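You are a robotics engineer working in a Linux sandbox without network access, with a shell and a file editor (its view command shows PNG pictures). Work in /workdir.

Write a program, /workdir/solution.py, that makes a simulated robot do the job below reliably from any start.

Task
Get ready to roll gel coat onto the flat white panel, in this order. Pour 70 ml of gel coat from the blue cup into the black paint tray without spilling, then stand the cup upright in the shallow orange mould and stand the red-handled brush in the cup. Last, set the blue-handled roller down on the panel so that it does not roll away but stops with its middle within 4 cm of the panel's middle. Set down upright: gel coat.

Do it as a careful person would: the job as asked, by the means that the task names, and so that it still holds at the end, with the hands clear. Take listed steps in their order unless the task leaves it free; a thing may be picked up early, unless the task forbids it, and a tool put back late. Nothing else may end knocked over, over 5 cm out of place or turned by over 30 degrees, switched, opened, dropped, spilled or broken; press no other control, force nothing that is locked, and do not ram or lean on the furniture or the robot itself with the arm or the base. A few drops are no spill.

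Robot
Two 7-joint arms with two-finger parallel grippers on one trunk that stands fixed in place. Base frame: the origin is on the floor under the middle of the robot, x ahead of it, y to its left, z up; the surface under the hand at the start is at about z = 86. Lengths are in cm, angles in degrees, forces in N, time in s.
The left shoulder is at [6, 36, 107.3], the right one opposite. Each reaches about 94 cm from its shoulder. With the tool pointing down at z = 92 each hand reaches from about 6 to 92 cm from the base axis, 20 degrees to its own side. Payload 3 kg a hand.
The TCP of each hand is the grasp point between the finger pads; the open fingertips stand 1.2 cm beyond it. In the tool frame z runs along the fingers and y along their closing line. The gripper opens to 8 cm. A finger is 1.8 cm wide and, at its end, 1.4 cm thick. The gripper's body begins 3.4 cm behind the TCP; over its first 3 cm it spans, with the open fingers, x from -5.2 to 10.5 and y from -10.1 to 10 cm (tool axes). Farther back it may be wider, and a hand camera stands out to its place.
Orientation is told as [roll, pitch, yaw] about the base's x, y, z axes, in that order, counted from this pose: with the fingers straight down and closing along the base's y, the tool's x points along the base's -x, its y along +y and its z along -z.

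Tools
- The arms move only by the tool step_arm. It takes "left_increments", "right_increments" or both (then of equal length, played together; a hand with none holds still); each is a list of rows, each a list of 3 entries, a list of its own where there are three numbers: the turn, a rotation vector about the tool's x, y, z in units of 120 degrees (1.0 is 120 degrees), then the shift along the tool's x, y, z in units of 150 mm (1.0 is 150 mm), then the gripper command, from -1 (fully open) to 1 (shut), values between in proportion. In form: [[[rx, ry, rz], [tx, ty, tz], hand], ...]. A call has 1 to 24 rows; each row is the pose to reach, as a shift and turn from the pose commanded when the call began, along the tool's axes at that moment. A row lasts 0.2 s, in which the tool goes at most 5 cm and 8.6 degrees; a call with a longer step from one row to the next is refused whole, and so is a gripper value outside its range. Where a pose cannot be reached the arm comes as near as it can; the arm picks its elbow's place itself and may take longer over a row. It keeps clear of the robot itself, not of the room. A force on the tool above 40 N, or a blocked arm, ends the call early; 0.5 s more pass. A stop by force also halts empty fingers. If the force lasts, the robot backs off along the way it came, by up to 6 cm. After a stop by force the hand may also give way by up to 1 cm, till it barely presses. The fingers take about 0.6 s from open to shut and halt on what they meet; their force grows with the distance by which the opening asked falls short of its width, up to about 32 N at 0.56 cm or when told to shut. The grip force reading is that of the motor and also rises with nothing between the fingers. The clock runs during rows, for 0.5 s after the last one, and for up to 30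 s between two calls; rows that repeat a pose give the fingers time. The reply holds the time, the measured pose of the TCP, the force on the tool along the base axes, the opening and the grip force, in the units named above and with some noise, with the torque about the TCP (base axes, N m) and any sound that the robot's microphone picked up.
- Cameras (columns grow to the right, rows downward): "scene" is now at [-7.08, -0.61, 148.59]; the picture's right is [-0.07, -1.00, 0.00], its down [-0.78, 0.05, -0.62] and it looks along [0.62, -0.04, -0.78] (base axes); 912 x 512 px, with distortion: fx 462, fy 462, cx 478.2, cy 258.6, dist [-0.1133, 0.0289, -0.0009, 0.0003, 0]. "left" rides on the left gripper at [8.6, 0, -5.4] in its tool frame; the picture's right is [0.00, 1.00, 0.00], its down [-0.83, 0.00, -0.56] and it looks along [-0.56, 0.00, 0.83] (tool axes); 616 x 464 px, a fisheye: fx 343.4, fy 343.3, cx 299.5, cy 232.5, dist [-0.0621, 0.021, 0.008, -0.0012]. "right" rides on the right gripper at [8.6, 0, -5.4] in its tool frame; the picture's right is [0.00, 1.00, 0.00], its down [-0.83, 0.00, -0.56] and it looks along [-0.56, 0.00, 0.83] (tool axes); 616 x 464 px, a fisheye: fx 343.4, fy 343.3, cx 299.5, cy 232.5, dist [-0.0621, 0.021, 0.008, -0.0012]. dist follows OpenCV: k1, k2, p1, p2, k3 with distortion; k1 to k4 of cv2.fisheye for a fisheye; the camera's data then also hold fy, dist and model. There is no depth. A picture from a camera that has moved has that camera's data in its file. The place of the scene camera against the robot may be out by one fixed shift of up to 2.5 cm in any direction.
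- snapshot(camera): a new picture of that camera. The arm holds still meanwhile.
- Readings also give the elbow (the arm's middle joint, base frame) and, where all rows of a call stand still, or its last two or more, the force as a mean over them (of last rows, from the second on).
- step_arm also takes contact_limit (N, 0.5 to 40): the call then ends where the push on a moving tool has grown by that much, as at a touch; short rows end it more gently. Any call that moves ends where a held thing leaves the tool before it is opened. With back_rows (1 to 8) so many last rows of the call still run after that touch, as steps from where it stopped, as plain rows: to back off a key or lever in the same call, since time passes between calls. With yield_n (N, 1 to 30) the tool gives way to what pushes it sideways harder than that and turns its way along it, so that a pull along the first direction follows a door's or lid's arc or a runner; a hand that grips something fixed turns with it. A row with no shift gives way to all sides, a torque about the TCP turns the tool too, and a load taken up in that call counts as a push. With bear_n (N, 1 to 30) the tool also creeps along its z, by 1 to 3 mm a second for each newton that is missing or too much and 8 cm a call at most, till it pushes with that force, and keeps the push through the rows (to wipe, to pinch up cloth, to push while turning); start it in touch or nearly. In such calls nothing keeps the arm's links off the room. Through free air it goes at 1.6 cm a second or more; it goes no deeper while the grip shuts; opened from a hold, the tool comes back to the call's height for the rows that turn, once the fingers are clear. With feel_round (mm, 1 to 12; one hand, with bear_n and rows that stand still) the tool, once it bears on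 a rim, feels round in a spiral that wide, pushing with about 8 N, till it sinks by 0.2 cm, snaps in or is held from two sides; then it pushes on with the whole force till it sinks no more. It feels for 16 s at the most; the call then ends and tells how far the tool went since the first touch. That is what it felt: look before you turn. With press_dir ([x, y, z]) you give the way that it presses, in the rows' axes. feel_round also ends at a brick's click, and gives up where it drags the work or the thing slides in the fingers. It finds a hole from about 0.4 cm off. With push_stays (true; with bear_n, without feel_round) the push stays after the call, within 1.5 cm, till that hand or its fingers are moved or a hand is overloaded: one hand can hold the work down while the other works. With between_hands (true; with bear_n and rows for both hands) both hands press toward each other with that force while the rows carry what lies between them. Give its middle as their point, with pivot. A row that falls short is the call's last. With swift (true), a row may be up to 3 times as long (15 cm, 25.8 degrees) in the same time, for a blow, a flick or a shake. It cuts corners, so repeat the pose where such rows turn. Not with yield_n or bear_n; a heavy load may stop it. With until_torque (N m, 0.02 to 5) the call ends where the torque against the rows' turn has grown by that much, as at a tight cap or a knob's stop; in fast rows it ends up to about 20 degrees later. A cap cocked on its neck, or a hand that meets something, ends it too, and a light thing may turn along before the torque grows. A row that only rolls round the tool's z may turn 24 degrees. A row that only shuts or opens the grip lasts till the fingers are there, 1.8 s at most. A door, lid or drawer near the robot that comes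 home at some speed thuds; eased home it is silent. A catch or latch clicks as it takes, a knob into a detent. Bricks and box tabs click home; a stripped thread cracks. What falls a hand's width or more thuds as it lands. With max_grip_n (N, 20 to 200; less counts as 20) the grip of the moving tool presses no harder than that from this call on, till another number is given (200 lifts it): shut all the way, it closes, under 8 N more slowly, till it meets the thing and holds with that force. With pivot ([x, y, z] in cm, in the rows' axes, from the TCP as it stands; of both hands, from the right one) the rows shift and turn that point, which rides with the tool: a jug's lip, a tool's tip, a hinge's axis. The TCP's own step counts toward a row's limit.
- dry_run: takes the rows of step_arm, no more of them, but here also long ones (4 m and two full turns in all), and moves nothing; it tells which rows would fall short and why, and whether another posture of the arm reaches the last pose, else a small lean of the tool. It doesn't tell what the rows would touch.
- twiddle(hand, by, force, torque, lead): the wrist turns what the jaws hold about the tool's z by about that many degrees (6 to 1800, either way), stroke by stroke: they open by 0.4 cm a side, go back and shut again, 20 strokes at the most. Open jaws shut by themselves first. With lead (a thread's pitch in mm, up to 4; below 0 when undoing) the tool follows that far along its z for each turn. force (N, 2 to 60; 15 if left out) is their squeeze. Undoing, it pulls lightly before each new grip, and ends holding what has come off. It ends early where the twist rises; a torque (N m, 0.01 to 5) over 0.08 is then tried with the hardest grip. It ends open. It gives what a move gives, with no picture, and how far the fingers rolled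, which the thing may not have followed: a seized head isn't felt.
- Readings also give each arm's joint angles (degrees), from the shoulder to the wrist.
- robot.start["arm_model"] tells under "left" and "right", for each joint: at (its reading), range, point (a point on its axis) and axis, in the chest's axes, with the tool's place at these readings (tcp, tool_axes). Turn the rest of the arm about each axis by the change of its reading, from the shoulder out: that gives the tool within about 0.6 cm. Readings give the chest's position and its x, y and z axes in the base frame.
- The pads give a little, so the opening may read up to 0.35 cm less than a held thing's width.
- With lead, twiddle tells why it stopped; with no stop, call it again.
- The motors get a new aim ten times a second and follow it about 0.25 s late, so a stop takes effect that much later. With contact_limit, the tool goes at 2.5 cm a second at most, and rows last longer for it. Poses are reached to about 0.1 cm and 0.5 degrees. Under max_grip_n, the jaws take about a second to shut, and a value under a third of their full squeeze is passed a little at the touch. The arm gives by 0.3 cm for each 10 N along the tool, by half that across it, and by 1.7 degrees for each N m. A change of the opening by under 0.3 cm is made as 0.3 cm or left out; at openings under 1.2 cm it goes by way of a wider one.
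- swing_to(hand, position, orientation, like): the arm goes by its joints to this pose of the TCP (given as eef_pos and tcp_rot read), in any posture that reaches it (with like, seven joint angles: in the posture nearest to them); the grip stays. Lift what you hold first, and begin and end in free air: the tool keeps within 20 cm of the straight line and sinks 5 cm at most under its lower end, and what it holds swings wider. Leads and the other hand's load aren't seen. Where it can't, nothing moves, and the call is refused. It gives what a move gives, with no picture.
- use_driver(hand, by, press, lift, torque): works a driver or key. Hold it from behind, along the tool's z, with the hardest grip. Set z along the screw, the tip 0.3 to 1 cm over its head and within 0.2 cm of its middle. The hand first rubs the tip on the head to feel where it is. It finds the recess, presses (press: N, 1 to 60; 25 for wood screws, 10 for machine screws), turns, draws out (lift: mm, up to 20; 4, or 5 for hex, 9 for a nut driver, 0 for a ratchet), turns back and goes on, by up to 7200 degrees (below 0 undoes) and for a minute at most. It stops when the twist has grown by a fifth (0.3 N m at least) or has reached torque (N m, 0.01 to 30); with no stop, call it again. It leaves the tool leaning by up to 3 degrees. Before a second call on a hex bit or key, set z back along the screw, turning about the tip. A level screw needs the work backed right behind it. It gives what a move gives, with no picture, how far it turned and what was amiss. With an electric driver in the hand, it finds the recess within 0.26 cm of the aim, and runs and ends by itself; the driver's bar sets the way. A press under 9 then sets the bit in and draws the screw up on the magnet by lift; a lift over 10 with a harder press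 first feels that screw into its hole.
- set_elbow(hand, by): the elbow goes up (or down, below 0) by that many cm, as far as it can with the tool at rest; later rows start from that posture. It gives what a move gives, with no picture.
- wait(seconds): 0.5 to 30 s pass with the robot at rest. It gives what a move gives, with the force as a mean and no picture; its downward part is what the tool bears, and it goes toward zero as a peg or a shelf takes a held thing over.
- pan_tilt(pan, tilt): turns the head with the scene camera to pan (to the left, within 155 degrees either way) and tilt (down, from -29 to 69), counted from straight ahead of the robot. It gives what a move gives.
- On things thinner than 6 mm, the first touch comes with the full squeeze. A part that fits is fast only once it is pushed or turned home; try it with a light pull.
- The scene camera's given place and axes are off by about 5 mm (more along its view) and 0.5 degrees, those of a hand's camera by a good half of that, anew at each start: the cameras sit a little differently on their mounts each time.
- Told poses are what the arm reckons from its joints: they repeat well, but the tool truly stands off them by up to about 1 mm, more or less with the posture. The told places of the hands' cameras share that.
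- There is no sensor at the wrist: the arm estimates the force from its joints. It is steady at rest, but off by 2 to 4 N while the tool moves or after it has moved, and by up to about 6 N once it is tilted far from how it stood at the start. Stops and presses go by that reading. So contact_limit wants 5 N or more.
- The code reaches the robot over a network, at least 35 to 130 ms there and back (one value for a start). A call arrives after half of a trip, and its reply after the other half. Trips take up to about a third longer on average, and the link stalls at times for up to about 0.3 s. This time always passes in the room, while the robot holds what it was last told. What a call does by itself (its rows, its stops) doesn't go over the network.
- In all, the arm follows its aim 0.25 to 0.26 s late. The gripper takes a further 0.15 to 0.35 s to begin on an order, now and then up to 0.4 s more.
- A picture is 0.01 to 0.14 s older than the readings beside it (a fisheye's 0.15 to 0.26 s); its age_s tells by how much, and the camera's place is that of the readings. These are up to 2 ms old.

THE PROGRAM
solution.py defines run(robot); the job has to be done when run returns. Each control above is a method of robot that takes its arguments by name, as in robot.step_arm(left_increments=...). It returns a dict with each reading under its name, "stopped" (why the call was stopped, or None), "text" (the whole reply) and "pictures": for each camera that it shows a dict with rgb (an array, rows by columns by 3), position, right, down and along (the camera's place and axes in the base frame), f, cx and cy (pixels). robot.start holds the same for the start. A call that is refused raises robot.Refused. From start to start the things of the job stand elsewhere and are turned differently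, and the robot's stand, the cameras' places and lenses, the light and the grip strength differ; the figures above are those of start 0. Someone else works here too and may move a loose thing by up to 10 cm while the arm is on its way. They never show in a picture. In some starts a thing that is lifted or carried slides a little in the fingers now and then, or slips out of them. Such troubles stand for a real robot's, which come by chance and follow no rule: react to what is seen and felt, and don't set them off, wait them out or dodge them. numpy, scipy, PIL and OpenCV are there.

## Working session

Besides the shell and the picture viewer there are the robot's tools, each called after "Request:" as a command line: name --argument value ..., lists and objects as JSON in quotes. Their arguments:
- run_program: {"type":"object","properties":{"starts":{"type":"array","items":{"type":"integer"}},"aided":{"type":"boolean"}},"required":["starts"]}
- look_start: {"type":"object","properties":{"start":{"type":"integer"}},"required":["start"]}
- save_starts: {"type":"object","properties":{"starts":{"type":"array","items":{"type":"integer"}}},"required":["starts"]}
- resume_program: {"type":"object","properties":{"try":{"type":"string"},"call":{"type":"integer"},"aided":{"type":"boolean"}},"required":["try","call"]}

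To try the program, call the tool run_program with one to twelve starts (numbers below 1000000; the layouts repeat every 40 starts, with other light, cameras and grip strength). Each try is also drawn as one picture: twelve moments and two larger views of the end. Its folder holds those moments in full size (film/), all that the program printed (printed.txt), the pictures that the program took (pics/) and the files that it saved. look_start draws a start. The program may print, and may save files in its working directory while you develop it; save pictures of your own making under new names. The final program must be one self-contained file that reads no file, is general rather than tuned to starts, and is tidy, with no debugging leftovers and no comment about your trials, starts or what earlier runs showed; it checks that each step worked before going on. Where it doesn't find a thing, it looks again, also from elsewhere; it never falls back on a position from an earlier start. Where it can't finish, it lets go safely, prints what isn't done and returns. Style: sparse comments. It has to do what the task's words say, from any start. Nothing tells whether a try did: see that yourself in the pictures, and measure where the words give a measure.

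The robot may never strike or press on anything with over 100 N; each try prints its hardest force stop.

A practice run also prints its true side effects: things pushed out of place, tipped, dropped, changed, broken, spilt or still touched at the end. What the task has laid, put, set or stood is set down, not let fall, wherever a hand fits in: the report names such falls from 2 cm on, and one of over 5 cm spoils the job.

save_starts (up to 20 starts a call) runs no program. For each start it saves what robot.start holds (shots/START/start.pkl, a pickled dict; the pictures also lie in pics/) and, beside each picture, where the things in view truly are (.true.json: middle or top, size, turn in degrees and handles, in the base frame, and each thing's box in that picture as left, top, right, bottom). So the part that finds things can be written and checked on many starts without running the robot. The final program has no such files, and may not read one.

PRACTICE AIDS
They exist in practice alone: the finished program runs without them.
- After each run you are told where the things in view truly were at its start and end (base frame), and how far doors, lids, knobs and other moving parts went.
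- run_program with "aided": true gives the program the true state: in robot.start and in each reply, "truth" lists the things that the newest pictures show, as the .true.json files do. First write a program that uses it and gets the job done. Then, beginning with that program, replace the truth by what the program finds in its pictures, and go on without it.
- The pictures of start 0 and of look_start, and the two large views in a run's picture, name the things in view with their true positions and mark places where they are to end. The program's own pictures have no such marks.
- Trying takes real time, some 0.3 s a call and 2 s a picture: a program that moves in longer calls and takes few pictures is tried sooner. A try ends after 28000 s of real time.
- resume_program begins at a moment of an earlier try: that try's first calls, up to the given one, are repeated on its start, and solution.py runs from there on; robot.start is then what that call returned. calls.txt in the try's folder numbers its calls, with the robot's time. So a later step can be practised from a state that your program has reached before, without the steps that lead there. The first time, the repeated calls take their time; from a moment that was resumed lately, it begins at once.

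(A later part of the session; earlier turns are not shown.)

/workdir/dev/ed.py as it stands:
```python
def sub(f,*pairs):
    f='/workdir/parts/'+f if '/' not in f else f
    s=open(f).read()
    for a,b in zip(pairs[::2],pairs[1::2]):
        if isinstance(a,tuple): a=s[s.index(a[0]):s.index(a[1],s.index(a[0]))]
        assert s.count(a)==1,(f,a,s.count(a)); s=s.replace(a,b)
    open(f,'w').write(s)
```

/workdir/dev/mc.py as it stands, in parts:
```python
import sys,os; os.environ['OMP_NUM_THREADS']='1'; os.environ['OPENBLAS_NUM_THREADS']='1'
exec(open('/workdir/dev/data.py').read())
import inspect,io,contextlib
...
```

```bash
cd /workdir; cat parts/p8_job.py
```

```text
AMOUNT = 70.0
# How far along the tray the middle of its well lies; the ribs are on the other side.
WELL = -9.7
# The gel is thick and stops running some degrees of tilt past the brim; till that lead is measured, a low one is taken.
LOW_LEAD = 1.6
# Grips on a lying handle: how far along it, the hand's turn from it, its lean, its roll, and the handle's width there.
BRUSH_GRIPS = grid((-3.8,), (0,), (12, 20, 25, 30, 38), (0,), (2.3,))
ROLLER_GRIPS = grid((3.6, 1), (0, 180), (-15, 0, 15, 30), (0, -10, 10), (2.3,))
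# Where else they may be taken just to lay them handier.
HOLDS = {'brush': ((-3.8, 2.3), (-8.3, 3), (3.3, 5.1)), 'roller': ((3.6, 2.3), (1, 2.3), (-2, 2.3))}
# How much wider than a handle the jaws open.
SLACK = 2.3


class Grip:
    """A point and the axes of a held thing, in the frame of the hand."""

    def __init__(self, hand, point, axes):
        self.point, self.axes = (point - hand[0]) @ hand[1], hand[1].T @ axes

    def at(self, point, axes):
        """The hand's pose that puts the thing so."""
        R = axes @ self.axes.T
        return point - R @ self.point, R


class Load(Grip):
    """The thing that an arm holds, with the pose it was taken from and the way the hand came."""

    def __init__(self, arm, name, point, axes, away):
        super().__init__((arm.p, arm.R), point, axes)
        self.arm, self.name, self.home, self.away = arm, name, (point, axes), away

    def set(self, point, axes):
        super().__init__((self.arm.p, self.arm.R), point, axes)

    def now(self):
        return self.arm.p + self.arm.R @ self.point, self.arm.R @ self.axes


def tipped(az, tilt):
    return Rot.from_euler('ZY', [az, tilt], degrees=True).as_matrix()


def cup_path(cup, az):
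    """From behind the cup to a grip just under its rim, and up."""
    p, R = cup[:3] + 8.6 * UP - 0.17 * heading(az), tool(az, 35)
    return [(p + shift, R) for shift in (4 * UP - 5 * heading(az), -5 * heading(az), 0 * UP, 10 * UP)]


def pouring(grip, spot, az, tilt):
    """The hand's pose that has the cup's lip over the spot, as low as the tray allows."""
    lip = np.r_[spot[:2], BENCH + max(8.3 + 10 * np.cos(np.radians(tilt)), 11.5)]
    return grip.at(lip - RIM * tipped(az, tilt)[:, 0], tipped(az, tilt))


def handle_path(thing, along, side, lean, roll, width):
    """From above a lying handle to a grip on it, and up."""
    R = tool(thing[3] + side, lean, roll)
    p = thing[:3] + along * heading(thing[3]) + (0.15 - (finger_points(width + SLACK) @ R.T)[:, 2].min()) * UP
    return [(p + height * UP, R) for height in (14, 3, 0, 4.5)]


def standing_brush(tip, az):
    return tip + 11.1 * UP, tipped(az, 90)


class Job(Cell):
    def __init__(self, robot):
        super().__init__(robot)
        self.filled, self.lead = None, LOW_LEAD
        self.done = set()

    def pick(self, name, arm, make_path, options, costs):
        """Takes a thing by the best option, looking again on the way in; False if the thing had been moved meanwhile."""
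        cup = name == 'cup'
        if self.use(arm).mount is None:
            arm.calibrate(self.things[name])
        arm.set_jaws(8)
        option = options[arm.go([make_path(self.things[name], *option) for option in options], costs)]
        if not cup:
            arm.set_jaws(option[4] + SLACK)
        for stage in (1, 2):
            if not self.follow(name, arm.look()):
                arm.rise(20)
                return False
            path = make_path(self.things[name], *option)
            if stage == 1:
                arm.move(*path[1], step=2)
        arm.move(path[2][0] + (path[1][0] - path[2][0]) * 0.9, path[2][1], step=1)
        if arm.move(*path[2], step=0.5, contact_limit=8) and np.linalg.norm(arm.p - path[2][0]) > 0.5:
            raise Trouble(f'the fingers met something at the {name}')
        if cup and not self.follow(name, arm.look(), 0.3):
            raise Trouble('the cup is not between the fingers')
        arm.set_jaws(0, max_grip_n=30 if cup else 200)
        if abs(arm.width - (7 if cup else option[4] + 0.1)) > 0.75:
            raise Trouble(f'the grip on the {name} is wrong')
        pose = self.things[name]
        point, axes = (pose[:3] + 10 * UP, tipped(option[0], 0)) if cup else (pose[:3] + UP, tipped(pose[3], 0))
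        arm.load = Load(arm, name, point, axes, path[1][0] - path[2][0])
        arm.move(*path[3], step=1)
        if not cup:
            self.draw_out(arm, footprint(name, pose))
        return True

    def draw_out(self, arm, span):
        """Moves a thing that has just been raised sideways till no carton's flap is over it or near."""
        cartons = np.reshape(self.cartons, (-1, 6))
        shifts = np.array([0 * UP] + [far * heading(az) for far in (4, 8, 12, 16) for az in range(0, 360, 30)])
        room = np.linalg.norm((span + shifts[:, None])[:, :, None, :2] - cartons[:, :2], axis=-1).min((1, 2), initial=9)
        if room[0] > 5:
            return
        paths = [[(arm.p + share * shift, arm.R) for share in (0.3, 0.65, 1)] for shift in shifts]
        clear = gap(span + shifts[:, None] + 3 * UP, self.boxes(arm.load.name)).min(1)
        costs = arm.rate(paths, arm.load.name, opening=arm.width) + 0.15 * np.linalg.norm(shifts, axis=1)
        shift = shifts[(costs + 3 * (7 - room).clip(0) + 20 * (1 - clear).clip(0)).argmin()]
        arm.load.home = arm.load.home[0] + shift, arm.load.home[1]
        arm.move(arm.p + shift, step=1.5)

    def release(self, arm, away, opening=8.0):
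        arm.load = None
        arm.set_jaws(min(opening, 8))
        arm.move(away, step=1)

    def cup_grips(self, arm):
        """Bearings from which the hand may take the cup, and their costs."""
        cup = self.things['cup']
        azs, turns = arm.around(cup[:3], 10)
        return azs[:, None], arm.rate([cup_path(cup, az) for az in azs], 'cup') + 0.01 * abs(turns - 180 + 90 * arm.chain.sense)

    def take_cup(self, arm):
        for _ in range(4):
            if self.pick('cup', arm, cup_path, *self.cup_grips(arm)):
                return self.gauge(arm, 0)
        raise Trouble('the cup keeps moving')

    def gauge(self, arm, play=3.0):
        """Measures the cup in the hand; its axis is taken over only if it is off by more than the play."""
        rim, axes = arm.load.now()
        gauge = Gauge(arm.snapshot(1.5), rim, axes[:, 2])
        swing = Rot.align_vectors([gauge.axis], [axes[:, 2]])[0]
        turned, depth = np.degrees(swing.magnitude()), (gauge.rim - arm.p) @ gauge.axis
        loose = gauge.found and (depth < 0.9 or turned > 10)
        gauge.slid = (loose or gauge.sure) and turned > play
        if loose or gauge.sure:
            arm.load.set(gauge.rim, swing.as_matrix() @ axes if gauge.slid else axes)
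        if gauge.slid:
            self.lead = LOW_LEAD
        if loose and self.pour not in self.done:
            raise Trouble('the cup has slid in the fingers')
        return gauge

    def pourings(self, arm, grip):
        """Spots in the tray's well with a bearing to pour in, their paths and their costs."""
        tray = self.things['tray']
        azs, turns = arm.around(tray[:3], 15)
        options = grid((WELL,), (-6, -3, 0, 3, 6), range(len(azs)))
        spots, index = placed(options[:, :2], tray, 0), options[:, 2].astype(int)
        aims = list(zip(spots, azs[index]))
        paths = [[pouring(grip, *aim, tilt) for tilt in (0, 30, 60, 86)] for aim in aims]
        overhang = gap(spots - 9 * heading(azs[index]), [(*tray[[0, 1, 3]], 14, 11, 99)]).clip(0)
        twist = abs(turns[index] - 180 + 90 * arm.chain.sense)
        return aims, paths, arm.rate(paths, 'cup') + 0.005 * twist + 0.15 * abs(options[:, 1]) + 0.3 * overhang

    def over_tray(self, arm):
        """Brings the cup over the tray's well; gives the spot to pour on and the bearing to pour in."""
        for _ in range(4):
            aims, paths, costs = self.pourings(arm, arm.load)
            k = arm.go(paths, costs, BENCH + 18.8, 2.0, 5.0)
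            if self.follow('tray', arm.look(), 0.35):
                return aims[k]
        raise Trouble('the tray keeps moving')

    def dry_spot(self, arm, az, tilt):
        """A place for the cup's lip at which the camera has the tray's dry ribs behind the cup, or None."""
        tray = self.things['tray']
        spots = placed(grid((6, 9, 12), range(-16, 17, 4)), tray, 0) + 11 * heading(az)
        paths = [[pouring(arm.load, spot, az, t) for t in (0, tilt)] for spot in spots]
        costs = arm.rate(paths, 'cup') + 0.1 * np.linalg.norm(spots - tray[:3], axis=1)
        return next((spots[k] for k in np.argsort(costs)[:8] if costs[k] < 7 and arm.reaches(paths[k])), None)

    def read_level(self, arm, spot, az):
        """What is in the cup, from pictures in which the light falls differently, and whether the cup has slid."""
        gauges = []
        for turn_by in (0, 45, 22, -45, -22, -70, 0):
            dry = self.dry_spot(arm, az + turn_by, 0)
            if dry is None and turn_by:
                continue
            arm.move(*pouring(arm.load, spot if dry is None else dry, az + turn_by, 0), step=1.5, spin=4)
            arm.straighten()
            gauges.append(self.gauge(arm))
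            best = sorted((gauge for gauge in gauges if gauge.sure), key=lambda gauge: -gauge.support)[:3]
            if len(best) > 1 and best[1].support > 120 and abs(best[0].amount - best[1].amount) < 1.5:
                del best[2:]
                break
        if not best:
            raise Trouble('the level in the cup cannot be read')
        return np.median([gauge.amount for gauge in best]), any(gauge.slid for gauge in gauges)

    def tip(self, arm, spot, az, amount, keep):
        """Tilts the cup till it should hold no more than it is to keep, and back; gives the greatest tilt."""
        brim = brim_tilt(amount)
        check = min(45, brim - 12)
        dry = self.dry_spot(arm, az, check)
        dry = spot if dry is None else dry
        arm.move(*pouring(arm.load, dry, az, 0), step=1.5, spin=4)
        arm.straighten()
        arm.play([pouring(arm.load, dry, az, tilt) for tilt in np.linspace(0, check, 13)[1:]])
        self.gauge(arm, 3.5)
        arm.move(*pouring(arm.load, spot, az, check), step=1.2, spin=3)
        top = brim_tilt(keep) + self.lead
        rise = np.r_[np.linspace(check, brim - 2, 10), np.linspace(brim - 2, top, 11)[1:]]
        arm.play([pouring(arm.load, spot, az, tilt) for tilt in rise])
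        self.state = self.robot.wait(seconds=8)
        arm.play([pouring(arm.load, spot, az, tilt) for tilt in np.linspace(top, 0, 20)[1:]])
        return top

    def pour(self):
        arm = self.arm_for('cup', 'mould')
        for name in ('mould', 'tray', 'cup'):
            self.locate(name, arm)
        grip = Grip(cup_path(np.zeros(4), 0)[2], 10 * UP, np.eye(3))
        costs = [self.cup_grips(other)[1].min() + self.pourings(other, grip)[2].min() + 5 * (other is not arm)
                 for other in self.arms]
        arm = self.arms[(costs + 3 * self.whim(2)).argmin()]
        self.take_cup(arm)
        spot, az = self.over_tray(arm)
        amount, _ = self.read_level(arm, spot, az)
        self.filled = self.filled or amount
        keep = self.filled - AMOUNT
        for _ in range(8):
            if amount < keep + 2:
                print(f'Poured {self.filled - amount:.0f} ml.')
                return
            top = self.tip(arm, spot, az, amount, keep)
            before, (amount, slid) = amount, self.read_level(arm, spot, az)
            if not slid:
                self.lead = min(top - brim_tilt(amount), self.lead + 3) + (0.12 if amount < before - 1 else 0.5)
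        raise Trouble(f'only {self.filled - amount:.0f} ml came out')

    def stand_cup(self):
        arm = next((arm for arm in self.arms if arm.load), self.arm_for('cup', 'mould'))
        if arm.load is None:
            if 'cup in mould' in self.things:
                self.things['cup'] = self.things.pop('cup in mould')
            for name in ('mould', 'cup'):
                self.locate(name, arm)
            self.take_cup(arm)

        def path_in(az):
            p, R = arm.load.at(self.things['mould'][:3] + 10.6 * UP, tipped(az, 0))
            back = -heading(az)
            return [(p + shift, R) for shift in (14 * UP + 9 * back, 4 * UP, 0 * UP, 5 * back, 5 * back + 7 * UP)]

        for _ in range(4):
            azs, turns = arm.around(self.things['mould'][:3], 10)
            paths = [path_in(az) for az in azs]
            costs = arm.rate(paths, 'cup') + 0.01 * abs(turns - 180 + 90 * arm.chain.sense)
            az = azs[arm.go(paths, costs, BENCH + 18.8, 2.0, 5.0)]
            self.gauge(arm)
            if self.follow('mould', arm.look(), 0.4):
                arm.move(*path_in(az)[1], step=1.5)
                if self.follow('mould', arm.look(), 0.3):
                    break
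        else:
            raise Trouble('the mould keeps moving')
        path = path_in(az)
        arm.lower(*path[2])
        if arm.p[2] > path[2][0][2] + 1.5:
            raise Trouble('the cup met something over the mould')
        self.things['cup'] = np.r_[arm.load.now()[0][:2], BENCH, 0]
        self.release(arm, arm.p - 5 * heading(az))
        arm.move(*path[4], step=2)
        self.things['cup in mould'] = self.things.pop('cup') + [0, 0, 0.6, 0]
        self.follow('cup in mould', arm.look(), 0.65)
        self.check_cup()

    def check_cup(self):
        if not within(self.things['cup in mould'], self.things['mould'], 7.4, 4.4):
            self.done.discard(self.stand_cup)
            raise Trouble('the cup is not on the floor of the mould')

    def grip_costs(self, name, poses, grips):
        """By arm, pose of the thing and grip: the cost of taking it or laying it down so."""
        paths = [handle_path(pose, *grip) for pose in poses for grip in grips]
        opening = np.tile(grips[:, 4] + SLACK, len(poses))
        return np.array([arm.rate(paths, name, 'panel', opening=opening).reshape(len(poses), -1) for arm in self.arms])

    def pick_handle(self, name, grips, costs):
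        """Picks with the arm whose costs are lowest; gives that arm, or None if the thing had been moved."""
        k = (costs.min(1) + [arm.mount is None for arm in self.arms] + self.whim(2)).argmin()
        return self.arms[k] if self.pick(name, self.arms[k], handle_path, grips, costs[k]) else None

    def take_handle(self, name, grips, onward):
        """Takes the brush or the roller, given what each arm and grip will cost afterwards."""
        shifted = False
        for _ in range(6):
            costs = self.grip_costs(name, [self.things[name]], grips)[:, 0] + onward
            if costs.min() > 11 - self.failures and not shifted:
                shifted = self.shift(name, grips, onward, costs.min())
            elif arm := self.pick_handle(name, grips, costs):
                return arm
        raise Trouble(f'the {name} keeps moving')

    def shift(self, name, grips, onward, limit):
        """Lays a thing that lies awkwardly in a handier place nearby, if there is one; False if it had been moved meanwhile."""
        pose, boxes = self.things[name], self.boxes(name) + self.obstacles()
        places = pose + grid((0, 6, 12, 19), np.sign(pose[1]) * np.array([6, -2, -10, -18]), (0,), range(-135, 181, 45))
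        spans = np.array([footprint(name, place) for place in places])
        places = np.r_[[pose], places[(gap(spans, boxes).min(1) > 2) & (spans[..., 0].min(1) > max(self.front + 2, pose[0] - 3))]]
        any_grips = np.concatenate([grid((at,), (0, 180), (-20, 0, 20, 38, 47), (0,), (width,)) for at, width in HOLDS[name]])
        first = self.grip_costs(name, places, any_grips)
        later = (self.grip_costs(name, places, grips) + onward[:, None]).min((0, 2))
        later[later > limit - 3] = np.inf
        costs = first[:, 0] + (first + later[:, None]).min(1) + 0.2 * abs(any_grips[:, 0] - grips[0, 0])
        if costs.min() > 2 * limit + 3 or costs.min() == np.inf:
            return True
        arm = self.pick_handle(name, any_grips, costs)
        if arm:
            k, rest = self.carry(arm, places, later)
            self.lay(arm, rest, places[k])
        return bool(arm)

    def carry(self, arm, places, costs):
        """Brings the held brush or roller over the best of the places; gives which, and the hand's pose there."""
        rests = [arm.load.at(place[:3] + UP, tipped(place[3], 0)) for place in places]
        paths = [[(p + 11 * UP, R), (p, R)] for p, R in rests]
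        k = arm.go(paths, arm.rate(paths, arm.load.name, 'panel', opening=arm.width + SLACK) + costs, BENCH + 19, 3.0, 5.0)
        return k, rests[k]

    def lay(self, arm, rest, place):
        """Sets the held brush or roller down and sees where it comes to rest; gives that picture."""
        name = arm.load.name
        self.things[name] = place
        arm.lower(*rest, 0.5)
        self.release(arm, arm.p + 9 * UP, arm.width + SLACK)
        self.state = self.robot.wait(seconds=3)
        return self.locate(name, arm)[-1]

    def insertions(self, arm, grip, cup):
        """Bearings from which the hand may stand the brush in the cup, with their paths and costs."""
        azs, turns = arm.around(cup[:3], 15)
        paths = [[grip.at(*standing_brush(cup[:3] + height * UP, az)) for height in (13, 0.3)] for az in azs]
        for path, az in zip(paths, azs):
            path.append((path[1][0] + 7 * heading(az) + 2 * UP, path[1][1]))
        return azs, paths, arm.rate(paths, 'brush', 'cup in mould') + 0.008 * abs(turns - 180)

    def cup_from_head(self):
        """Where the head sees the cup in the mould, or None."""
        support, pose = search(self.head_picture(), 'cup in mould', self.things['cup in mould'][:3], 16, 3)[0]
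        return pose if support > 0.6 else None

    def stand_brush(self):
        self.locate('cup in mould', self.arm_for('cup in mould'))
        self.check_cup()
        self.locate('brush', self.arm_for('brush'))
        self.use(None)
        cup, seen = self.things['cup in mould'], self.cup_from_head()
        grips = [Grip(handle_path(np.zeros(4), *grip)[2], UP, np.eye(3)) for grip in BRUSH_GRIPS]
        onward = [[self.insertions(arm, grip, cup)[2].min() for grip in grips] for arm in self.arms]
        arm = self.take_handle('brush', BRUSH_GRIPS, onward + 0.1 * abs(BRUSH_GRIPS[:, 2] - 25))
        azs, paths, costs = self.insertions(arm, arm.load, cup)
        az = azs[arm.go(paths, costs, paths[0][0][0][2], 3.0, 6.0)]
        for height in (13, 10.8):
            arm.load.set(*(held_brush(arm.snapshot(), *arm.load.now()) or arm.load.now()))
            now = self.cup_from_head()
            if seen is not None and now is not None and np.linalg.norm((now - seen)[:2]) > 2.5:
                raise Trouble('the cup has been moved')
            arm.move(*arm.load.at(*standing_brush(cup[:3] + (height - 2.2) * UP, az)), step=0.5, spin=2, contact_limit=6)
        p, R = arm.load.at(*standing_brush(cup[:3] + 0.25 * UP, az))
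        arm.lower(p, R, 1.2)
        if arm.p[2] > p[2] + 2.5:
            raise Trouble('the brush does not go into the cup')
        self.release(arm, arm.p + 7 * heading(az) + 2 * UP)
        del self.things['brush']
        picture = arm.look()
        arm.move(arm.p + 16 * UP)
        arm.park()
        if not any(brush_in_cup(view, cup) for view in (picture, self.head_picture())):
            raise Trouble('the brush does not stand in the cup')
        self.things['brush in cup'] = cup

    def lays(self):
        """Poses of the roller slantwise on the panel with its drum well on it."""
        panel = self.things['panel']
        yaws = panel[3] + 90 + np.array([35, -35, 145, -145, 20, -20, 160, -160])
        places = np.c_[panel[:3] - 9 * heading(yaws) + 1.2 * UP, yaws]
        spans = np.array([placed(np.concatenate(HULLS['roller'])[:, :2], place, 1) for place in places])
        room = gap(spans, self.boxes('roller', 'panel')).min(1)
        return places, np.repeat([0.0, 1.5], 4) + 2 * (2.5 - room).clip(0)

    def lay_roller(self):
        arm = self.arm_for('roller')
        pictures = self.locate('roller', arm)
        if len(pictures) < 2:
            pictures.append(arm.view(self.things['roller'][:3], 40, 0))
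        self.note_cartons(pictures, self.things['roller'])
        self.locate('panel', self.arm_for('roller', 'panel'))
        places, costs = self.lays()
        onward = (self.grip_costs('roller', places, ROLLER_GRIPS) + costs[:, None]).min(1)
        arm = self.take_handle('roller', ROLLER_GRIPS, onward + abs(ROLLER_GRIPS[:, :4] - [3.6, 0, 15, 0]) @ [0.5, 0.003, 0.03, 0.15])
        for _ in range(4):
            places, costs = self.lays()
            k, rest = self.carry(arm, places, costs)
            if self.follow('panel', arm.look(), 0.2):
                break
        else:
            raise Trouble('the panel keeps moving')
        self.follow('panel', self.lay(arm, rest, places[k]), 0.3)
        roller, panel = self.things['roller'], self.things['panel']
        if np.linalg.norm((roller[:3] + 7 * heading(roller[3]) - panel[:3])[:2]) > 3.2:
            raise Trouble('the roller lies too far from the middle of the panel')

    def put_back(self, arm):
        """Sets down what a hand still holds where it was taken, or else where it is, and takes the hand away."""
        self.state, load = self.robot.wait(seconds=1), arm.load
        if load and arm.width > 1.5:
            p, R = load.at(*load.home)
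            try:
                if load.name == 'cup':
                    rim, axes = load.now()
                    upright = tipped(bearing(np.cross(axes[:, 1], UP)), 0)
                    arm.move(*load.at(np.r_[rim[:2], max(rim[2], BENCH + 20)], upright), step=1.5, spin=4)
                elif np.linalg.norm((arm.p - p)[:2]) > 2:
                    arm.rise(29)
                if np.linalg.norm((arm.p - p)[:2]) > 2 or between(arm.R, R) > 10:
                    arm.retreat((p + 4 * UP, R), BENCH + 20, 2.0, 5.0)
            except Trouble:
                p, R = np.r_[arm.p[:2], p[2]], arm.R
            arm.lower(p, R)
            self.release(arm, arm.p + load.away, arm.width + SLACK)
        arm.load = None
        if arm.opening == 0:
            arm.set_jaws(min(8, arm.width + SLACK))
        arm.rise(20)
        arm.set_jaws(8)

    def work(self):
        steps = {self.pour: 'pour the gel coat', self.stand_cup: 'stand the cup in the mould',
                 self.stand_brush: 'stand the brush in the cup', self.lay_roller: 'lay the roller on the panel'}
        troubles = (Trouble, self.robot.Refused)
        reason, upset = None, False
        while len(self.done) < len(steps) and self.failures < 9:
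            try:
                if upset:
                    for arm in self.arms:
                        self.put_back(arm)
                        arm.park()
                if not self.things:
                    self.use(None)
                    self.survey([Picture(self.robot.start['pictures']['scene']), self.head_picture()])
                step = next(step for step in steps if step not in self.done)
                step()
                self.done.add(step)
                for arm in self.arms:
                    arm.balks = 0
                upset = False
            except troubles as why:
                self.failures += 5 if isinstance(why, Lost) else 1
                reason, upset = why, True
        for arm in self.arms:
            with suppress(*troubles):
                self.put_back(arm)
            with suppress(*troubles):
                arm.park()
        left = [words for step, words in steps.items() if step not in self.done]
        print(f'Not done: {"; ".join(left)} ({reason}).' if left else 'All done.')


def run(robot):
    Job(robot).work()
```

```bash
cd /workdir; python - <<'E'
import sys; sys.path.insert(0,'/workdir/dev')
from ed import sub
sub('p8_job.py', "'roller': ((3.6, 2.3), (1, 2.3), (-2, 2.3))}", "'roller': ((3.6, 2.3), (1, 2.3))}")
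E
dev/build.sh; time python dev/mc.py "[(k,0) for k in range(25)]" 2>&1 | tail -30
```

```text
1542 solution.py
 0/0 ok   t=379  {('body', 'brush'): (0.2, 'pick<stand_brush'), 'draw': [4.0, 7.0]} 
 8/0 FAIL t=447 ['stand_brush: the right arm fell short @stand_brush>go>travel>play', 'stand_brush: the left arm has no way there @stand_brush>take_handle>pick_handle>pick>go'] {('tips', 'mould'): (-2.3, 'put_back')} ['short 1.0 [ 68.  66. -20.   7.   7.  96.  43.] go<stand_brush', 'short 1.5 [ 68.  66. -29.   7.  15.  93.  39.] go<stand_brush']
      cu(38,16,77) tr(42,-8,96) mo(56,35,-90) br(27,33,142) ro(30,-37,-24) pa(67,-15,176)
15/0 ok   t=387  {('body', 'fan'): (-1.2, 'go<view<lay_roller'), 'draw': [6.0, 10.0]} 
19/0 ok   t=525 ['stand_brush: the right arm has no way there @stand_brush>go'] {('body', 'brush'): (0.2, 'pick<shift<stand_brush'), ('shift', 'brush'): 'left'} ['dry short 1/15 [ 73.  42.  -3.  56.  -7. 100. -28.] go<stand_brush', 'dry short 2/20 [ 73.  42.  -3.  56.  -7. 100. -28.] go<stand_brush']
      cu(43,8,-42) tr(39,-18,173) mo(62,18,85) br(33,27,-82) ro(38,-59,81) pa(69,-23,-179)
22/0 ok   t=402  {('link', 'flap'): (-1.2, 'pick<lay_roller'), 'draw': [14.0, 8.0]} 
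24/0 ok   t=436  {('shift', 'brush'): 'right', ('tips', 'flap'): (-0.3, 'pick<lay_roller'), ('body', 'flap'): (-3.9, 'pick<lay_roller'), ('link', 'flap'): (-1.1, 'pick<lay_roller'), 'draw': [6.0, 10.0]} 
24 of 25
real	1m58.025s
user	3m46.578s
sys	0m2.066s
```

```bash
cd /workdir; cat parts/p6_arm.py parts/p7_cell.py
```

```text
def grid(*ranges):
    return np.array(list(itertools.product(*ranges)), float)


# Points on the gripper's body, its camera and the wrist, in the tool frame.
BODY = np.r_[grid((-3.2, 0, 3.2), (-9.4, -7, -4.5, 0, 4.5, 7, 9.4), (-3.4,)),
             grid((-3.2, 3.2), (-10.1, 0, 10.1), (-4.2, -7, -10)),
             grid((-5.3,), (-2, 2), (-4.5,)), grid((7, 10.5), (-2.5, 2.5), (-4.3, -8)),
             grid((-4.5, 4.5), (-4.5, 4.5), (-12, -16))]
# The convex parts of what a hand may hold.
HULLS = {'cup': [np.r_[placed(CUP_RIM, np.zeros(4), 0), placed(0.8 * CUP_RIM, np.zeros(4), -10)]],
         'brush': [grid((-11, 11), (-2.6, 2.6), (0,))],
         'roller': [grid((-5.7, 6), (-1.3, 1.3), (0,)), grid((6, 14), (-0.4, 0.4), (0,)), grid((14, 20), (-6, 6), (0,))]}
AT_ZERO = np.diag([-1.0, 1.0, -1.0])
LENS, SIGHT = np.array([8.6, 0, -5.4]), unit(np.array([-0.46, 0, 0.89]))


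def finger_points(opening):
    half = opening / 2
    return np.r_[grid((-0.9, 0.9), (-half - 1.4, half + 1.4), (1.2,)), grid((-1, 1), (-half - 2.4, half + 2.4), (-1.5,))]


def gap(points, boxes):
    """Distance from points to the nearest box (x, y, yaw, half length, half width, top) on the bench."""
    least = np.full(points.shape[:-1], 99.0)
    for x, y, yaw, length, width, top in boxes:
        d = (points - [x, y, 0]) @ turn(UP, yaw)
        out = np.stack([abs(d[..., 0]) - length, abs(d[..., 1]) - width, d[..., 2] - top], -1)
        least = np.minimum(least, np.linalg.norm(np.maximum(out, 0), axis=-1) + np.minimum(out.max(-1), 0))
    return least


def line(a, b, step=4.0, spin=7.0):
    """Poses from a (left out) to b, at most step cm and spin degrees apart."""
    rotation = Rot.from_matrix(a[1].T @ b[1]).as_rotvec()
    n = int(np.ceil(max(1, np.linalg.norm(b[0] - a[0]) / step, between(a[1], b[1]) / spin)))
    return [(a[0] + (b[0] - a[0]) * s, a[1] @ Rot.from_rotvec(rotation * s).as_matrix()) for s in np.arange(1, n + 1) / n]


def split(paths):
    return (np.array([[pose[part] for pose in path] for path in paths]) for part in (0, 1))


class Arm:
    def __init__(self, cell, side):
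        self.cell, self.robot, self.side = cell, cell.robot, side
        self.chain = Chain(self.robot.start, side)
        self.opening = 8.0
        self.mount = None
        self.load = None
        self.balks = 0

    def reading(self, key):
        return np.array(self.cell.state[f'{self.side}_{key}'], float)

    @property
    def p(self):
        return self.reading('eef_pos')

    @property
    def R(self):
        return Rot.from_euler('xyz', self.reading('tcp_rot'), degrees=True).as_matrix() @ AT_ZERO

    @property
    def width(self):
        return float(self.reading('gripper_width'))

    def held_parts(self):
        return [self.load.point + hull @ self.load.axes.T for hull in HULLS[self.load.name]] if self.load else []

    def sweep(self, places, axes):
        """Points on the hand and its load at each of these poses."""
        return np.asarray(places)[:, None] + np.concatenate([BODY, *self.held_parts()]) @ np.swapaxes(axes, 1, 2)

    def heed(self, reply):
        """Takes in the reply to a move; gives why the move was stopped, or None."""
        self.cell.state = reply
        if self.load and (self.width < 1.5 or 'left the tool' in (reply['stopped'] or '')):
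            name, self.load = self.load.name, None
            raise Trouble(f'the {name} slipped out')
        return reply['stopped']

    def rows(self, poses):
        p, R, last, rows = self.p, self.R, np.zeros(3), []
        for place, axes in poses:
            short = Rot.from_matrix(R.T @ axes).as_rotvec(degrees=True)
            last = min(short, short - 360 * unit(short + 1e-9), key=lambda v: np.linalg.norm(v - last))
            rows.append([(last / 120).tolist(), (R.T @ (place - p) / 15).tolist(), 1 - self.opening / 4])
        return {f'{self.side}_increments': rows}

    def play(self, poses, **options):
        """Runs through the poses; True if a touch that was asked for ended it early."""
        for i in range(0, len(poses), 22):
            part = poses[i:i + 22]
            stopped = self.heed(self.robot.step_arm(**self.rows(part), **options))
            if stopped and 'contact_limit' in options:
                return True
            if stopped:
                raise Trouble(stopped)
            if np.linalg.norm(self.p - part[-1][0]) > 1 or between(self.R, part[-1][1]) > 3:
                raise Short(f'the {self.side} arm fell short')
        return False

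    def move(self, p, R=None, step=4.0, spin=7.0, **options):
        return self.play(line((self.p, self.R), (p, self.R if R is None else R), step, spin), **options)

    def rise(self, height):
        if self.p[2] < BENCH + height:
            with suppress(Short):
                self.move(np.r_[self.p[:2], BENCH + height], step=1.5)

    def set_jaws(self, opening, **options):
        self.opening = opening
        self.play([(self.p, self.R)] * 6, **options)
        if self.width < opening - 0.8:
            raise Trouble(f'the {self.side} fingers do not open')

    def lower(self, p, R, slack=1.0):
        """Brings the load down onto what is under it, which it should meet at this pose."""
        for height, step in ((1.5, 0.5), (-slack, 0.12)):
            while self.p[2] > p[2] + height + 0.2:
                before = self.p[2]
                if not self.move(p + height * UP, R, step, contact_limit=6):
                    break
                if self.p[2] < p[2] + 0.4 or self.p[2] > before - 0.3:
                    return

    def polar(self, p, R, last_joint):
        """Bearing, distance and height from the shoulder, then the tool's angles from that bearing."""
        d = p - self.chain.shoulder
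        az, lean, roll = tool_angles(R)
        near = 180 + self.chain.sense * last_joint
        return np.array([bearing(d), np.hypot(d[0], d[1]), p[2], near + wrap(az - bearing(d) - near), lean, roll])

    def from_polar(self, x):
        return self.chain.shoulder * [1, 1, 0] + x[1] * heading(x[0]) + x[2] * UP, tool(x[0] + x[3], x[4], x[5])

    def above(self, x, height, easy):
        """The polar pose x raised to the height, and drawn toward the easy distance as far as the joints ask."""
        options = np.tile(x, (9, 1))
        options[:, 1], options[:, 2] = np.linspace(x[1], easy, 9), max(x[2], height)
        if options[0, 2] > x[2]:
            fine = self.strain([[self.from_polar(o)] for o in options])[0] < 3.4
            return options[fine.argmax() if fine.any() else 0]
        return options[0]

    def along(self, stations, step, spin):
        poses = []
        for s, t in zip(stations, stations[1:]):
            d = t - s
            length = np.linalg.norm([np.radians(d[0]) * max(s[1], t[1]), d[1], d[2]])
            n = int(np.ceil(max(length / step, (abs(d[0] + d[3]) + np.hypot(d[4], d[5])) / spin) - 1e-3))
            poses += [self.from_polar(s + d * k / n) for k in range(1, n + 1)]
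        return poses or [self.from_polar(stations[-1])]

    def route(self, p, R, height, step, spin):
        """Up to the height, round at a distance that is easy and clear, out and down to the pose."""
        q = self.chain.posture(p, R)
        a, b = self.polar(self.p, self.R, self.reading('joint angles')[6]), self.polar(p, R, q[6])
        middle = np.clip((a[1] + b[1]) / 2, 50, 58)
        up, down = self.above(a, height, middle), self.above(b, height, middle)
        detours = [[np.r_[share * end[0], easy, end[2:]] for end in (up, down)]
                   for share, easy in ((1, middle), (0.75, middle), (1, 50), (1, 45), (0.75, 45))]
        detours.insert(0 if abs(a - b)[3:].max() < 30 else 1, [])
        tried = []
        for detour in detours:
            poses = self.along([a, up, *detour, down, b], step, spin)
            points = self.sweep(*zip(*poses))
            rooms = gap(points, self.cell.obstacles()).min(1), self.from_other_arm(points)
            tried.append((sum(min(2, room[0], room[-1]) - min(2, room.min()) for room in rooms), poses))
            if tried[-1][0] < 0.5:
                break
        return min(tried, key=lambda entry: entry[0])[1]

    def from_other_arm(self, points):
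        """For each set of points, the room that is left to the other arm's shoulder."""
        return np.linalg.norm((points - self.chain.shoulder * [1, -1, 1])[..., :2], axis=-1).min(1) - 14.5

    def reaches(self, route, onward=()):
        poses = route[::-(1 + len(route) // 18)][::-1] + list(onward)
        try:
            return not any('fall short' in key for key in self.robot.dry_run(**self.rows(poses)))
        except self.robot.Refused:
            return False

    def travel(self, route):
        for leg in np.array_split(np.arange(len(route)), 1 + len(route) // 15):
            self.play([route[i] for i in leg])
            self.straighten()

    def go(self, paths, costs, height=108.0, step=4.0, spin=7.0):
        """Travels to the start of the cheapest path that a dry run passes, if need be in two stages; tells which that is."""
        self.straighten()
        order = [k for k in np.argsort(costs + self.cell.whim(len(costs))) if costs[k] < np.inf]
        for again in (False, True)[:2 * len(order)]:
            for k in order[:5] + order[5::1 + len(order) // 16]:
                route = self.route(*paths[k][0], height, step, spin)
                if self.reaches(route, paths[k][1:]):
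                    self.travel(route)
                    return k
            route = self.route(*paths[order[0]][0], height, step, spin)
            route = route[:1 + 2 * len(route) // 3]
            if again or not self.reaches(route):
                break
            self.travel(route)
        self.balks += 1
        raise Trouble(f'the {self.side} arm has no way there')

    def retreat(self, pose, height, step=4.0, spin=7.0):
        """Travels to a pose, if need be after a wide swing of the joints high above the bench."""
        try:
            self.go([[pose]], [0], height, step, spin)
        except Trouble:
            self.rise(36)
            self.straighten(10 if self.load and self.load.name == 'cup' else np.inf)
            self.go([[pose]], [0], height, step, spin)

    def strain(self, paths):
        """For each path a cost that grows near a joint's end or a straight wrist; and where the forearm goes."""
        P, A = split(paths)
        q, cost, forearm = self.chain.seed(P[:, 0], A[:, 0]), 0, []
        for k in range(P.shape[1]):
            q, miss = self.chain.solve(q, P[:, k], A[:, k], 10 if k else 25)
            margin = self.chain.margin(q)
            here = 30 / (margin + 1) + 1.2 * ramp(q[:, 5], 30, 5)
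            cost = np.maximum(cost, np.where((miss < 0.15) & (margin > 2), here, np.inf))
            forearm.append(self.chain.forward(q)[2][:, 3:5])
        return cost, np.concatenate(forearm, 1)

    def rate(self, paths, *handled, opening=8.0):
        """A cost for each path: low with room at the joints and round the hand, infinite if it won't do."""
        (cost, forearm), (P, A) = self.strain(paths), split(paths)
        fingers = np.array([[finger_points(wide)] for wide in np.atleast_1d(opening)])
        body, tips = ((P[:, :, None] + points @ A.swapaxes(2, 3)).reshape(len(P), -1, 3) for points in (BODY, fingers))
        room, leeway = (np.minimum(gap(np.concatenate([body, tips], 1), boxes).min(1), gap(forearm, boxes).min(1) - 7)
                        for boxes in (self.cell.boxes(*handled), self.cell.obstacles()))
        room = np.min([room, self.from_other_arm(body), body[..., 2].min(1) - BENCH, forearm[..., 2].min(1) - BENCH - 9], 0)
        cost += np.maximum(2 / room.clip(0.3), 2 / leeway.clip(1) + 2 * (1 - leeway).clip(0)) + 2 * self.balks
        return np.where((room > 0.3) & (leeway > -7), cost, np.inf)

    def around(self, place, step):
        """Bearings for the hand's camera side at a place that the last joint allows, and their turn from the shoulder's."""
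        turns = 180 + self.chain.sense * np.arange(-180.0, 95, step)
        return bearing(place - self.chain.shoulder) + turns, turns

    def stage(self, play):
        """A posture on the way to the plain one such that a swing there moves the hand by less than the play, or None."""
        p, R, q = self.p, self.R, self.reading('joint angles')
        plain = self.chain.posture(p, R)
        if abs(q - plain).max() > 20:
            for aim in (plain, *(self.chain.solve(q[None], p[None], R[None], rounds)[0][0] for rounds in (16, 9, 5, 4))):
                swept = self.sweep(*self.chain.forward(np.linspace(q, aim, 7))[:2])
                if abs(aim - q).max() > 6 and np.linalg.norm(swept - np.linspace(swept[0], swept[-1], 7), axis=-1).max() < play:
                    return aim
        return None

    def straighten(self, play=1.2):
        """Swings back to the plain posture, from which the joints drift as the hand moves about."""
        pose = {'position': self.p.tolist(), 'orientation': self.reading('tcp_rot').tolist()}
        with suppress(self.robot.Refused):
            for _ in range(4):
                before, aim = self.reading('joint angles'), self.stage(play)
                if aim is None or self.heed(self.robot.swing_to(hand=self.side, like=aim.tolist(), **pose)):
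                    break
                if abs(self.reading('joint angles') - before).max() < 2:
                    break

    def park(self):
        """Out to the side and clear of the head's view."""
        outward = np.sign(self.chain.shoulder[1])
        p, R = np.array([32, 68 * outward, 126]), tool(180 + 30 * outward, 0)
        if np.linalg.norm(self.p - p) > 2:
            self.retreat((p, R), 114)
        self.straighten(np.inf)

    def snapshot(self, rest=0.5):
        self.heed(self.robot.wait(seconds=rest))
        picture = Picture(self.robot.snapshot(camera=self.side)['pictures'][self.side])
        return picture if self.mount is None else picture.remounted(self.mount)

    def look(self):
        """A picture from the hand, with the fingers and what they hold left out."""
        picture, half = self.snapshot(), self.width / 2
        finger = np.r_[grid((-1, 1), (half, half + 1.5), (1.2, -0.8)), grid((-1.3, 1.3), (half + 0.5, half + 3.6), (-3.4,))]
        for part in (finger, finger * [1, -1, 1], *self.held_parts()):
            picture = picture.without(self.p + part @ self.R.T, 10)
        return picture

    def view(self, target, distance, slant=27.0, turn_by=180.0):
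        """A picture of the target, as nearly from above and turned as wished as reach and room allow."""
        azs, turns = self.around(target, 15)
        options = grid(range(len(azs)), (-20, -5, 10, 20, 27, 35, 45))
        index, leans = options[:, 0].astype(int), options[:, 1]
        paths = [[(target - R @ (distance * SIGHT + LENS), R)] for R in map(tool, azs[index], leans)]
        self.go(paths, self.rate(paths) + 0.012 * abs(turns[index] - turn_by) + 0.08 * abs(leans - slant))
        self.straighten(8)
        return self.look()

    def calibrate(self, place):
        """Finds how the camera sits on the hand from three views of the bench there; gives these views."""
        place, sense = np.r_[place[:2], BENCH], self.chain.sense
        aside = np.cross(UP, unit((place - self.chain.shoulder) * [1, 1, 0])) * sense
        pictures = [self.view(place + shift * aside, distance, slant, 180 + sense * j7)
                    for shift, distance, slant, j7 in ((7, 40, 10, 40), (-6, 38, 0, -30), (3, 31, 30, -110))]
        self.mount = camera_mount(pictures, place)
        return pictures if self.mount is None else [picture.remounted(self.mount) for picture in pictures]


# Half length, half width and height of the room that a thing takes, and how far that lies ahead of its pose.
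BULK = {'cup': (3.7, 3.7, 10, 0), 'cup in mould': (3.7, 3.7, 10, 0), 'tray': (17, 14, 6.5, 0), 'mould': (13.8, 10.8, 2.6, 0),
        'panel': (7.5, 10, 1.2, 0), 'brush': (11, 2.6, 1.7, 0), 'roller': (13, 5.8, 2.5, 7),
        'brush in cup': (6, 6, 23, 0)}
ENOUGH = {'cup': 0.65, 'cup in mould': 0.65, 'tray': 0.55, 'mould': 0.5, 'panel': 0.68, 'brush': 0.72, 'roller': 0.72}
BENCH_MIDDLE, BENCH_HALF = np.array([58, -5, BENCH]), (42, 72)


def box(name, pose):
    length, width, height, ahead = BULK[name]
    return (*(pose[:2] + ahead * heading(pose[3])[:2]), pose[3], length, width, pose[2] + height)


def footprint(name, pose):
    length, width, _, ahead = BULK[name]
    return placed(grid(ahead + np.linspace(-length, length, 7), (-width, 0, width)), pose, 0.5)


def within(place, pose, length, width):
    return (abs((place[:3] - pose[:3]) @ turn(UP, pose[3]))[:2] <= (length, width)).all()


class Cell:
    """The two arms and what is known of the things on the bench."""

    def __init__(self, robot):
        self.robot, self.state = robot, robot.start
        self.arms = Arm(self, 'left'), Arm(self, 'right')
        self.things = {}
        self.cartons, self.front = [], 0.0
        self.failures, self.random = 0, np.random.default_rng(1)

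    def whim(self, count):
        """Added to costs, so that a new attempt goes about it differently."""
        return 0.5 * self.failures * self.random.random(count)

    def nearest_arm(self, place):
        return min(self.arms, key=lambda arm: np.linalg.norm(place - arm.chain.shoulder))

    def arm_for(self, *names):
        places = [self.things[name][:3] for name in names if name in self.things]
        return self.nearest_arm(np.mean(places or [BENCH_MIDDLE], axis=0))

    def use(self, arm):
        for other in self.arms:
            if other is not arm:
                other.park()
        return arm

    def boxes(self, *skip):
        return [box(name, pose) for name, pose in self.things.items() if name not in skip]

    def obstacles(self):
        """Room that is best kept out of: cartons, and the back of the bench with its tall things."""
        back = [(self.things[name][0] + behind + 20, self.things[name][1], 0, 20, half, top)
                for name, behind, half, top in (('panel', 12, 38, 126), ('mould', 15, 28, 101)) if name in self.things]
        return back + self.cartons[:50]

    def note_cartons(self, pictures, place):
        """Whatever near a place is brown at the height of a carton's flap in every picture that shows it is an obstacle."""
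        spots = np.pad(grid(*[np.arange(-30, 31, 2)] * 2), ((0, 0), (0, 1))) + [*place[:2], BENCH + 11]
        brown, seen = np.moveaxis([picture.sample('brown', spots.reshape(31, 31, 3)) for picture in pictures], 1, 0) > 0.5
        found = ((brown & seen).any(0) & ~(seen & ~brown).any(0)).astype(np.uint8)
        spots = spots[(found & cv2.dilate(cv2.erode(found, None), None, iterations=2)).ravel() > 0]
        spots = spots[np.argsort(np.linalg.norm(spots - place[:3], axis=1))]
        self.cartons = [(x, y, 0, 1.2, 1.2, BENCH + 16) for x, y, _ in spots]

    def head_picture(self):
        return Picture(self.robot.snapshot(camera='scene')['pictures']['scene'])

    def survey(self, pictures):
        """Rough places of the things, from the head."""
        for name in ('cup', 'tray', 'mould', 'panel', 'brush', 'roller'):
            fits = [search(picture, name, BENCH_MIDDLE, BENCH_HALF, 6)[0] for picture in pictures]
            support, pose = max(fits, key=lambda fit: fit[0])
            if support > 0.8 * ENOUGH[name]:
                self.things[name] = pose
                if name == 'tray':
                    hull = np.r_[placed(TRAY_RIM, pose, 6.5), placed(0.9 * TRAY_RIM, pose, 0)]
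                    pictures = [picture.without(hull, 2) for picture in pictures]
        self.front = min((footprint(*thing)[:, 0].min() for thing in self.things.items()), default=0.0)

    def guesses(self, name):
        """Where a thing was last seen, then where the head sees its like, then all along the bench."""
        if name in self.things:
            yield from [self.things.pop(name)[:3]] * 2
        usual_pan, usual_tilt = self.robot.start['head pan, tilt']
        for pan, tilt in ((0, 48), (30, 55), (-35, 55)):
            self.use(None)
            self.state = self.robot.pan_tilt(pan=pan, tilt=tilt)
            picture = self.head_picture()
            self.state = self.robot.pan_tilt(pan=usual_pan, tilt=usual_tilt)
            for support, pose in search(picture, name, BENCH_MIDDLE, BENCH_HALF, 6)[:2]:
                if support > 0.8 * ENOUGH[name]:
                    yield pose[:3]
        yield from grid((42, 65), (35, 5, -25, -50), (BENCH,))

    def foot(self, name, place):
        """The height of what a thing at that place rests on."""
        if name == 'roller' and 'panel' in self.things and within(place, self.things['panel'], 10, 12.5):
            return BENCH + 1.2
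        return BENCH + 0.6 * (name == 'cup in mould')

    def spot(self, picture, name, place):
        """The thing's pose in a hand's picture, or None."""
        for support, pose in search(picture, name, np.r_[place[:2], self.foot(name, place)], 18, 5):
            if support < ENOUGH[name]:
                break
            if name in ('tray', 'roller'):
                mark, contrast = (ribs, 1.5) if name == 'tray' else (wire, 4)
                ahead, behind = mark(picture, pose), mark(picture, pose + [0, 0, 0, 180])
                if not (ahead > contrast * behind or behind > contrast * ahead):
                    continue
                pose[3] += 180 * (behind > ahead)
            pose[2] = self.foot(name, pose)
            again, refit = fit_outline(picture, name, pose)
            return refit if again > support - 0.1 else pose
        return None

    def locate(self, name, arm):
        """Measures a thing with the hand's camera, and looks elsewhere if it isn't there."""
        for count, place in enumerate(self.guesses(name)):
            arm = self.use(arm if count < 2 else self.nearest_arm(place))
            try:
                pictures = arm.calibrate(place) if arm.mount is None else []
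                distance = (38 if name in ('tray', 'mould') else 31) + 7 * (count > 0)
                turn_by = 180 - 70 * arm.chain.sense * (1 - count % 2)
                pictures.append(arm.view(np.r_[place[:2], BENCH + BULK[name][2]], distance, 27, turn_by))
            except Trouble:
                continue
            pose = self.spot(pictures[-1], name, place)
            if pose is not None:
                self.things[name] = pose
                return pictures
        raise Lost(f'the {name} was not found')

    def follow(self, name, picture, least=0.5):
        """Finds a known thing again in a closer picture; True if it is about where it was."""
        old = self.things[name]
        support, pose = fit_outline(picture, name, old)
        other = search(picture, name, old[:3], 12, 3, old[3])[0]
        if other[0] > max(support + 0.08, 0.45):
            support, pose = other
        if support < least:
            raise Trouble(f'the {name} is no longer where it was')
        self.things[name] = pose
        return np.linalg.norm(pose[:2] - old[:2]) < 1.6 and abs(pose[3] - old[3]) < 6
```

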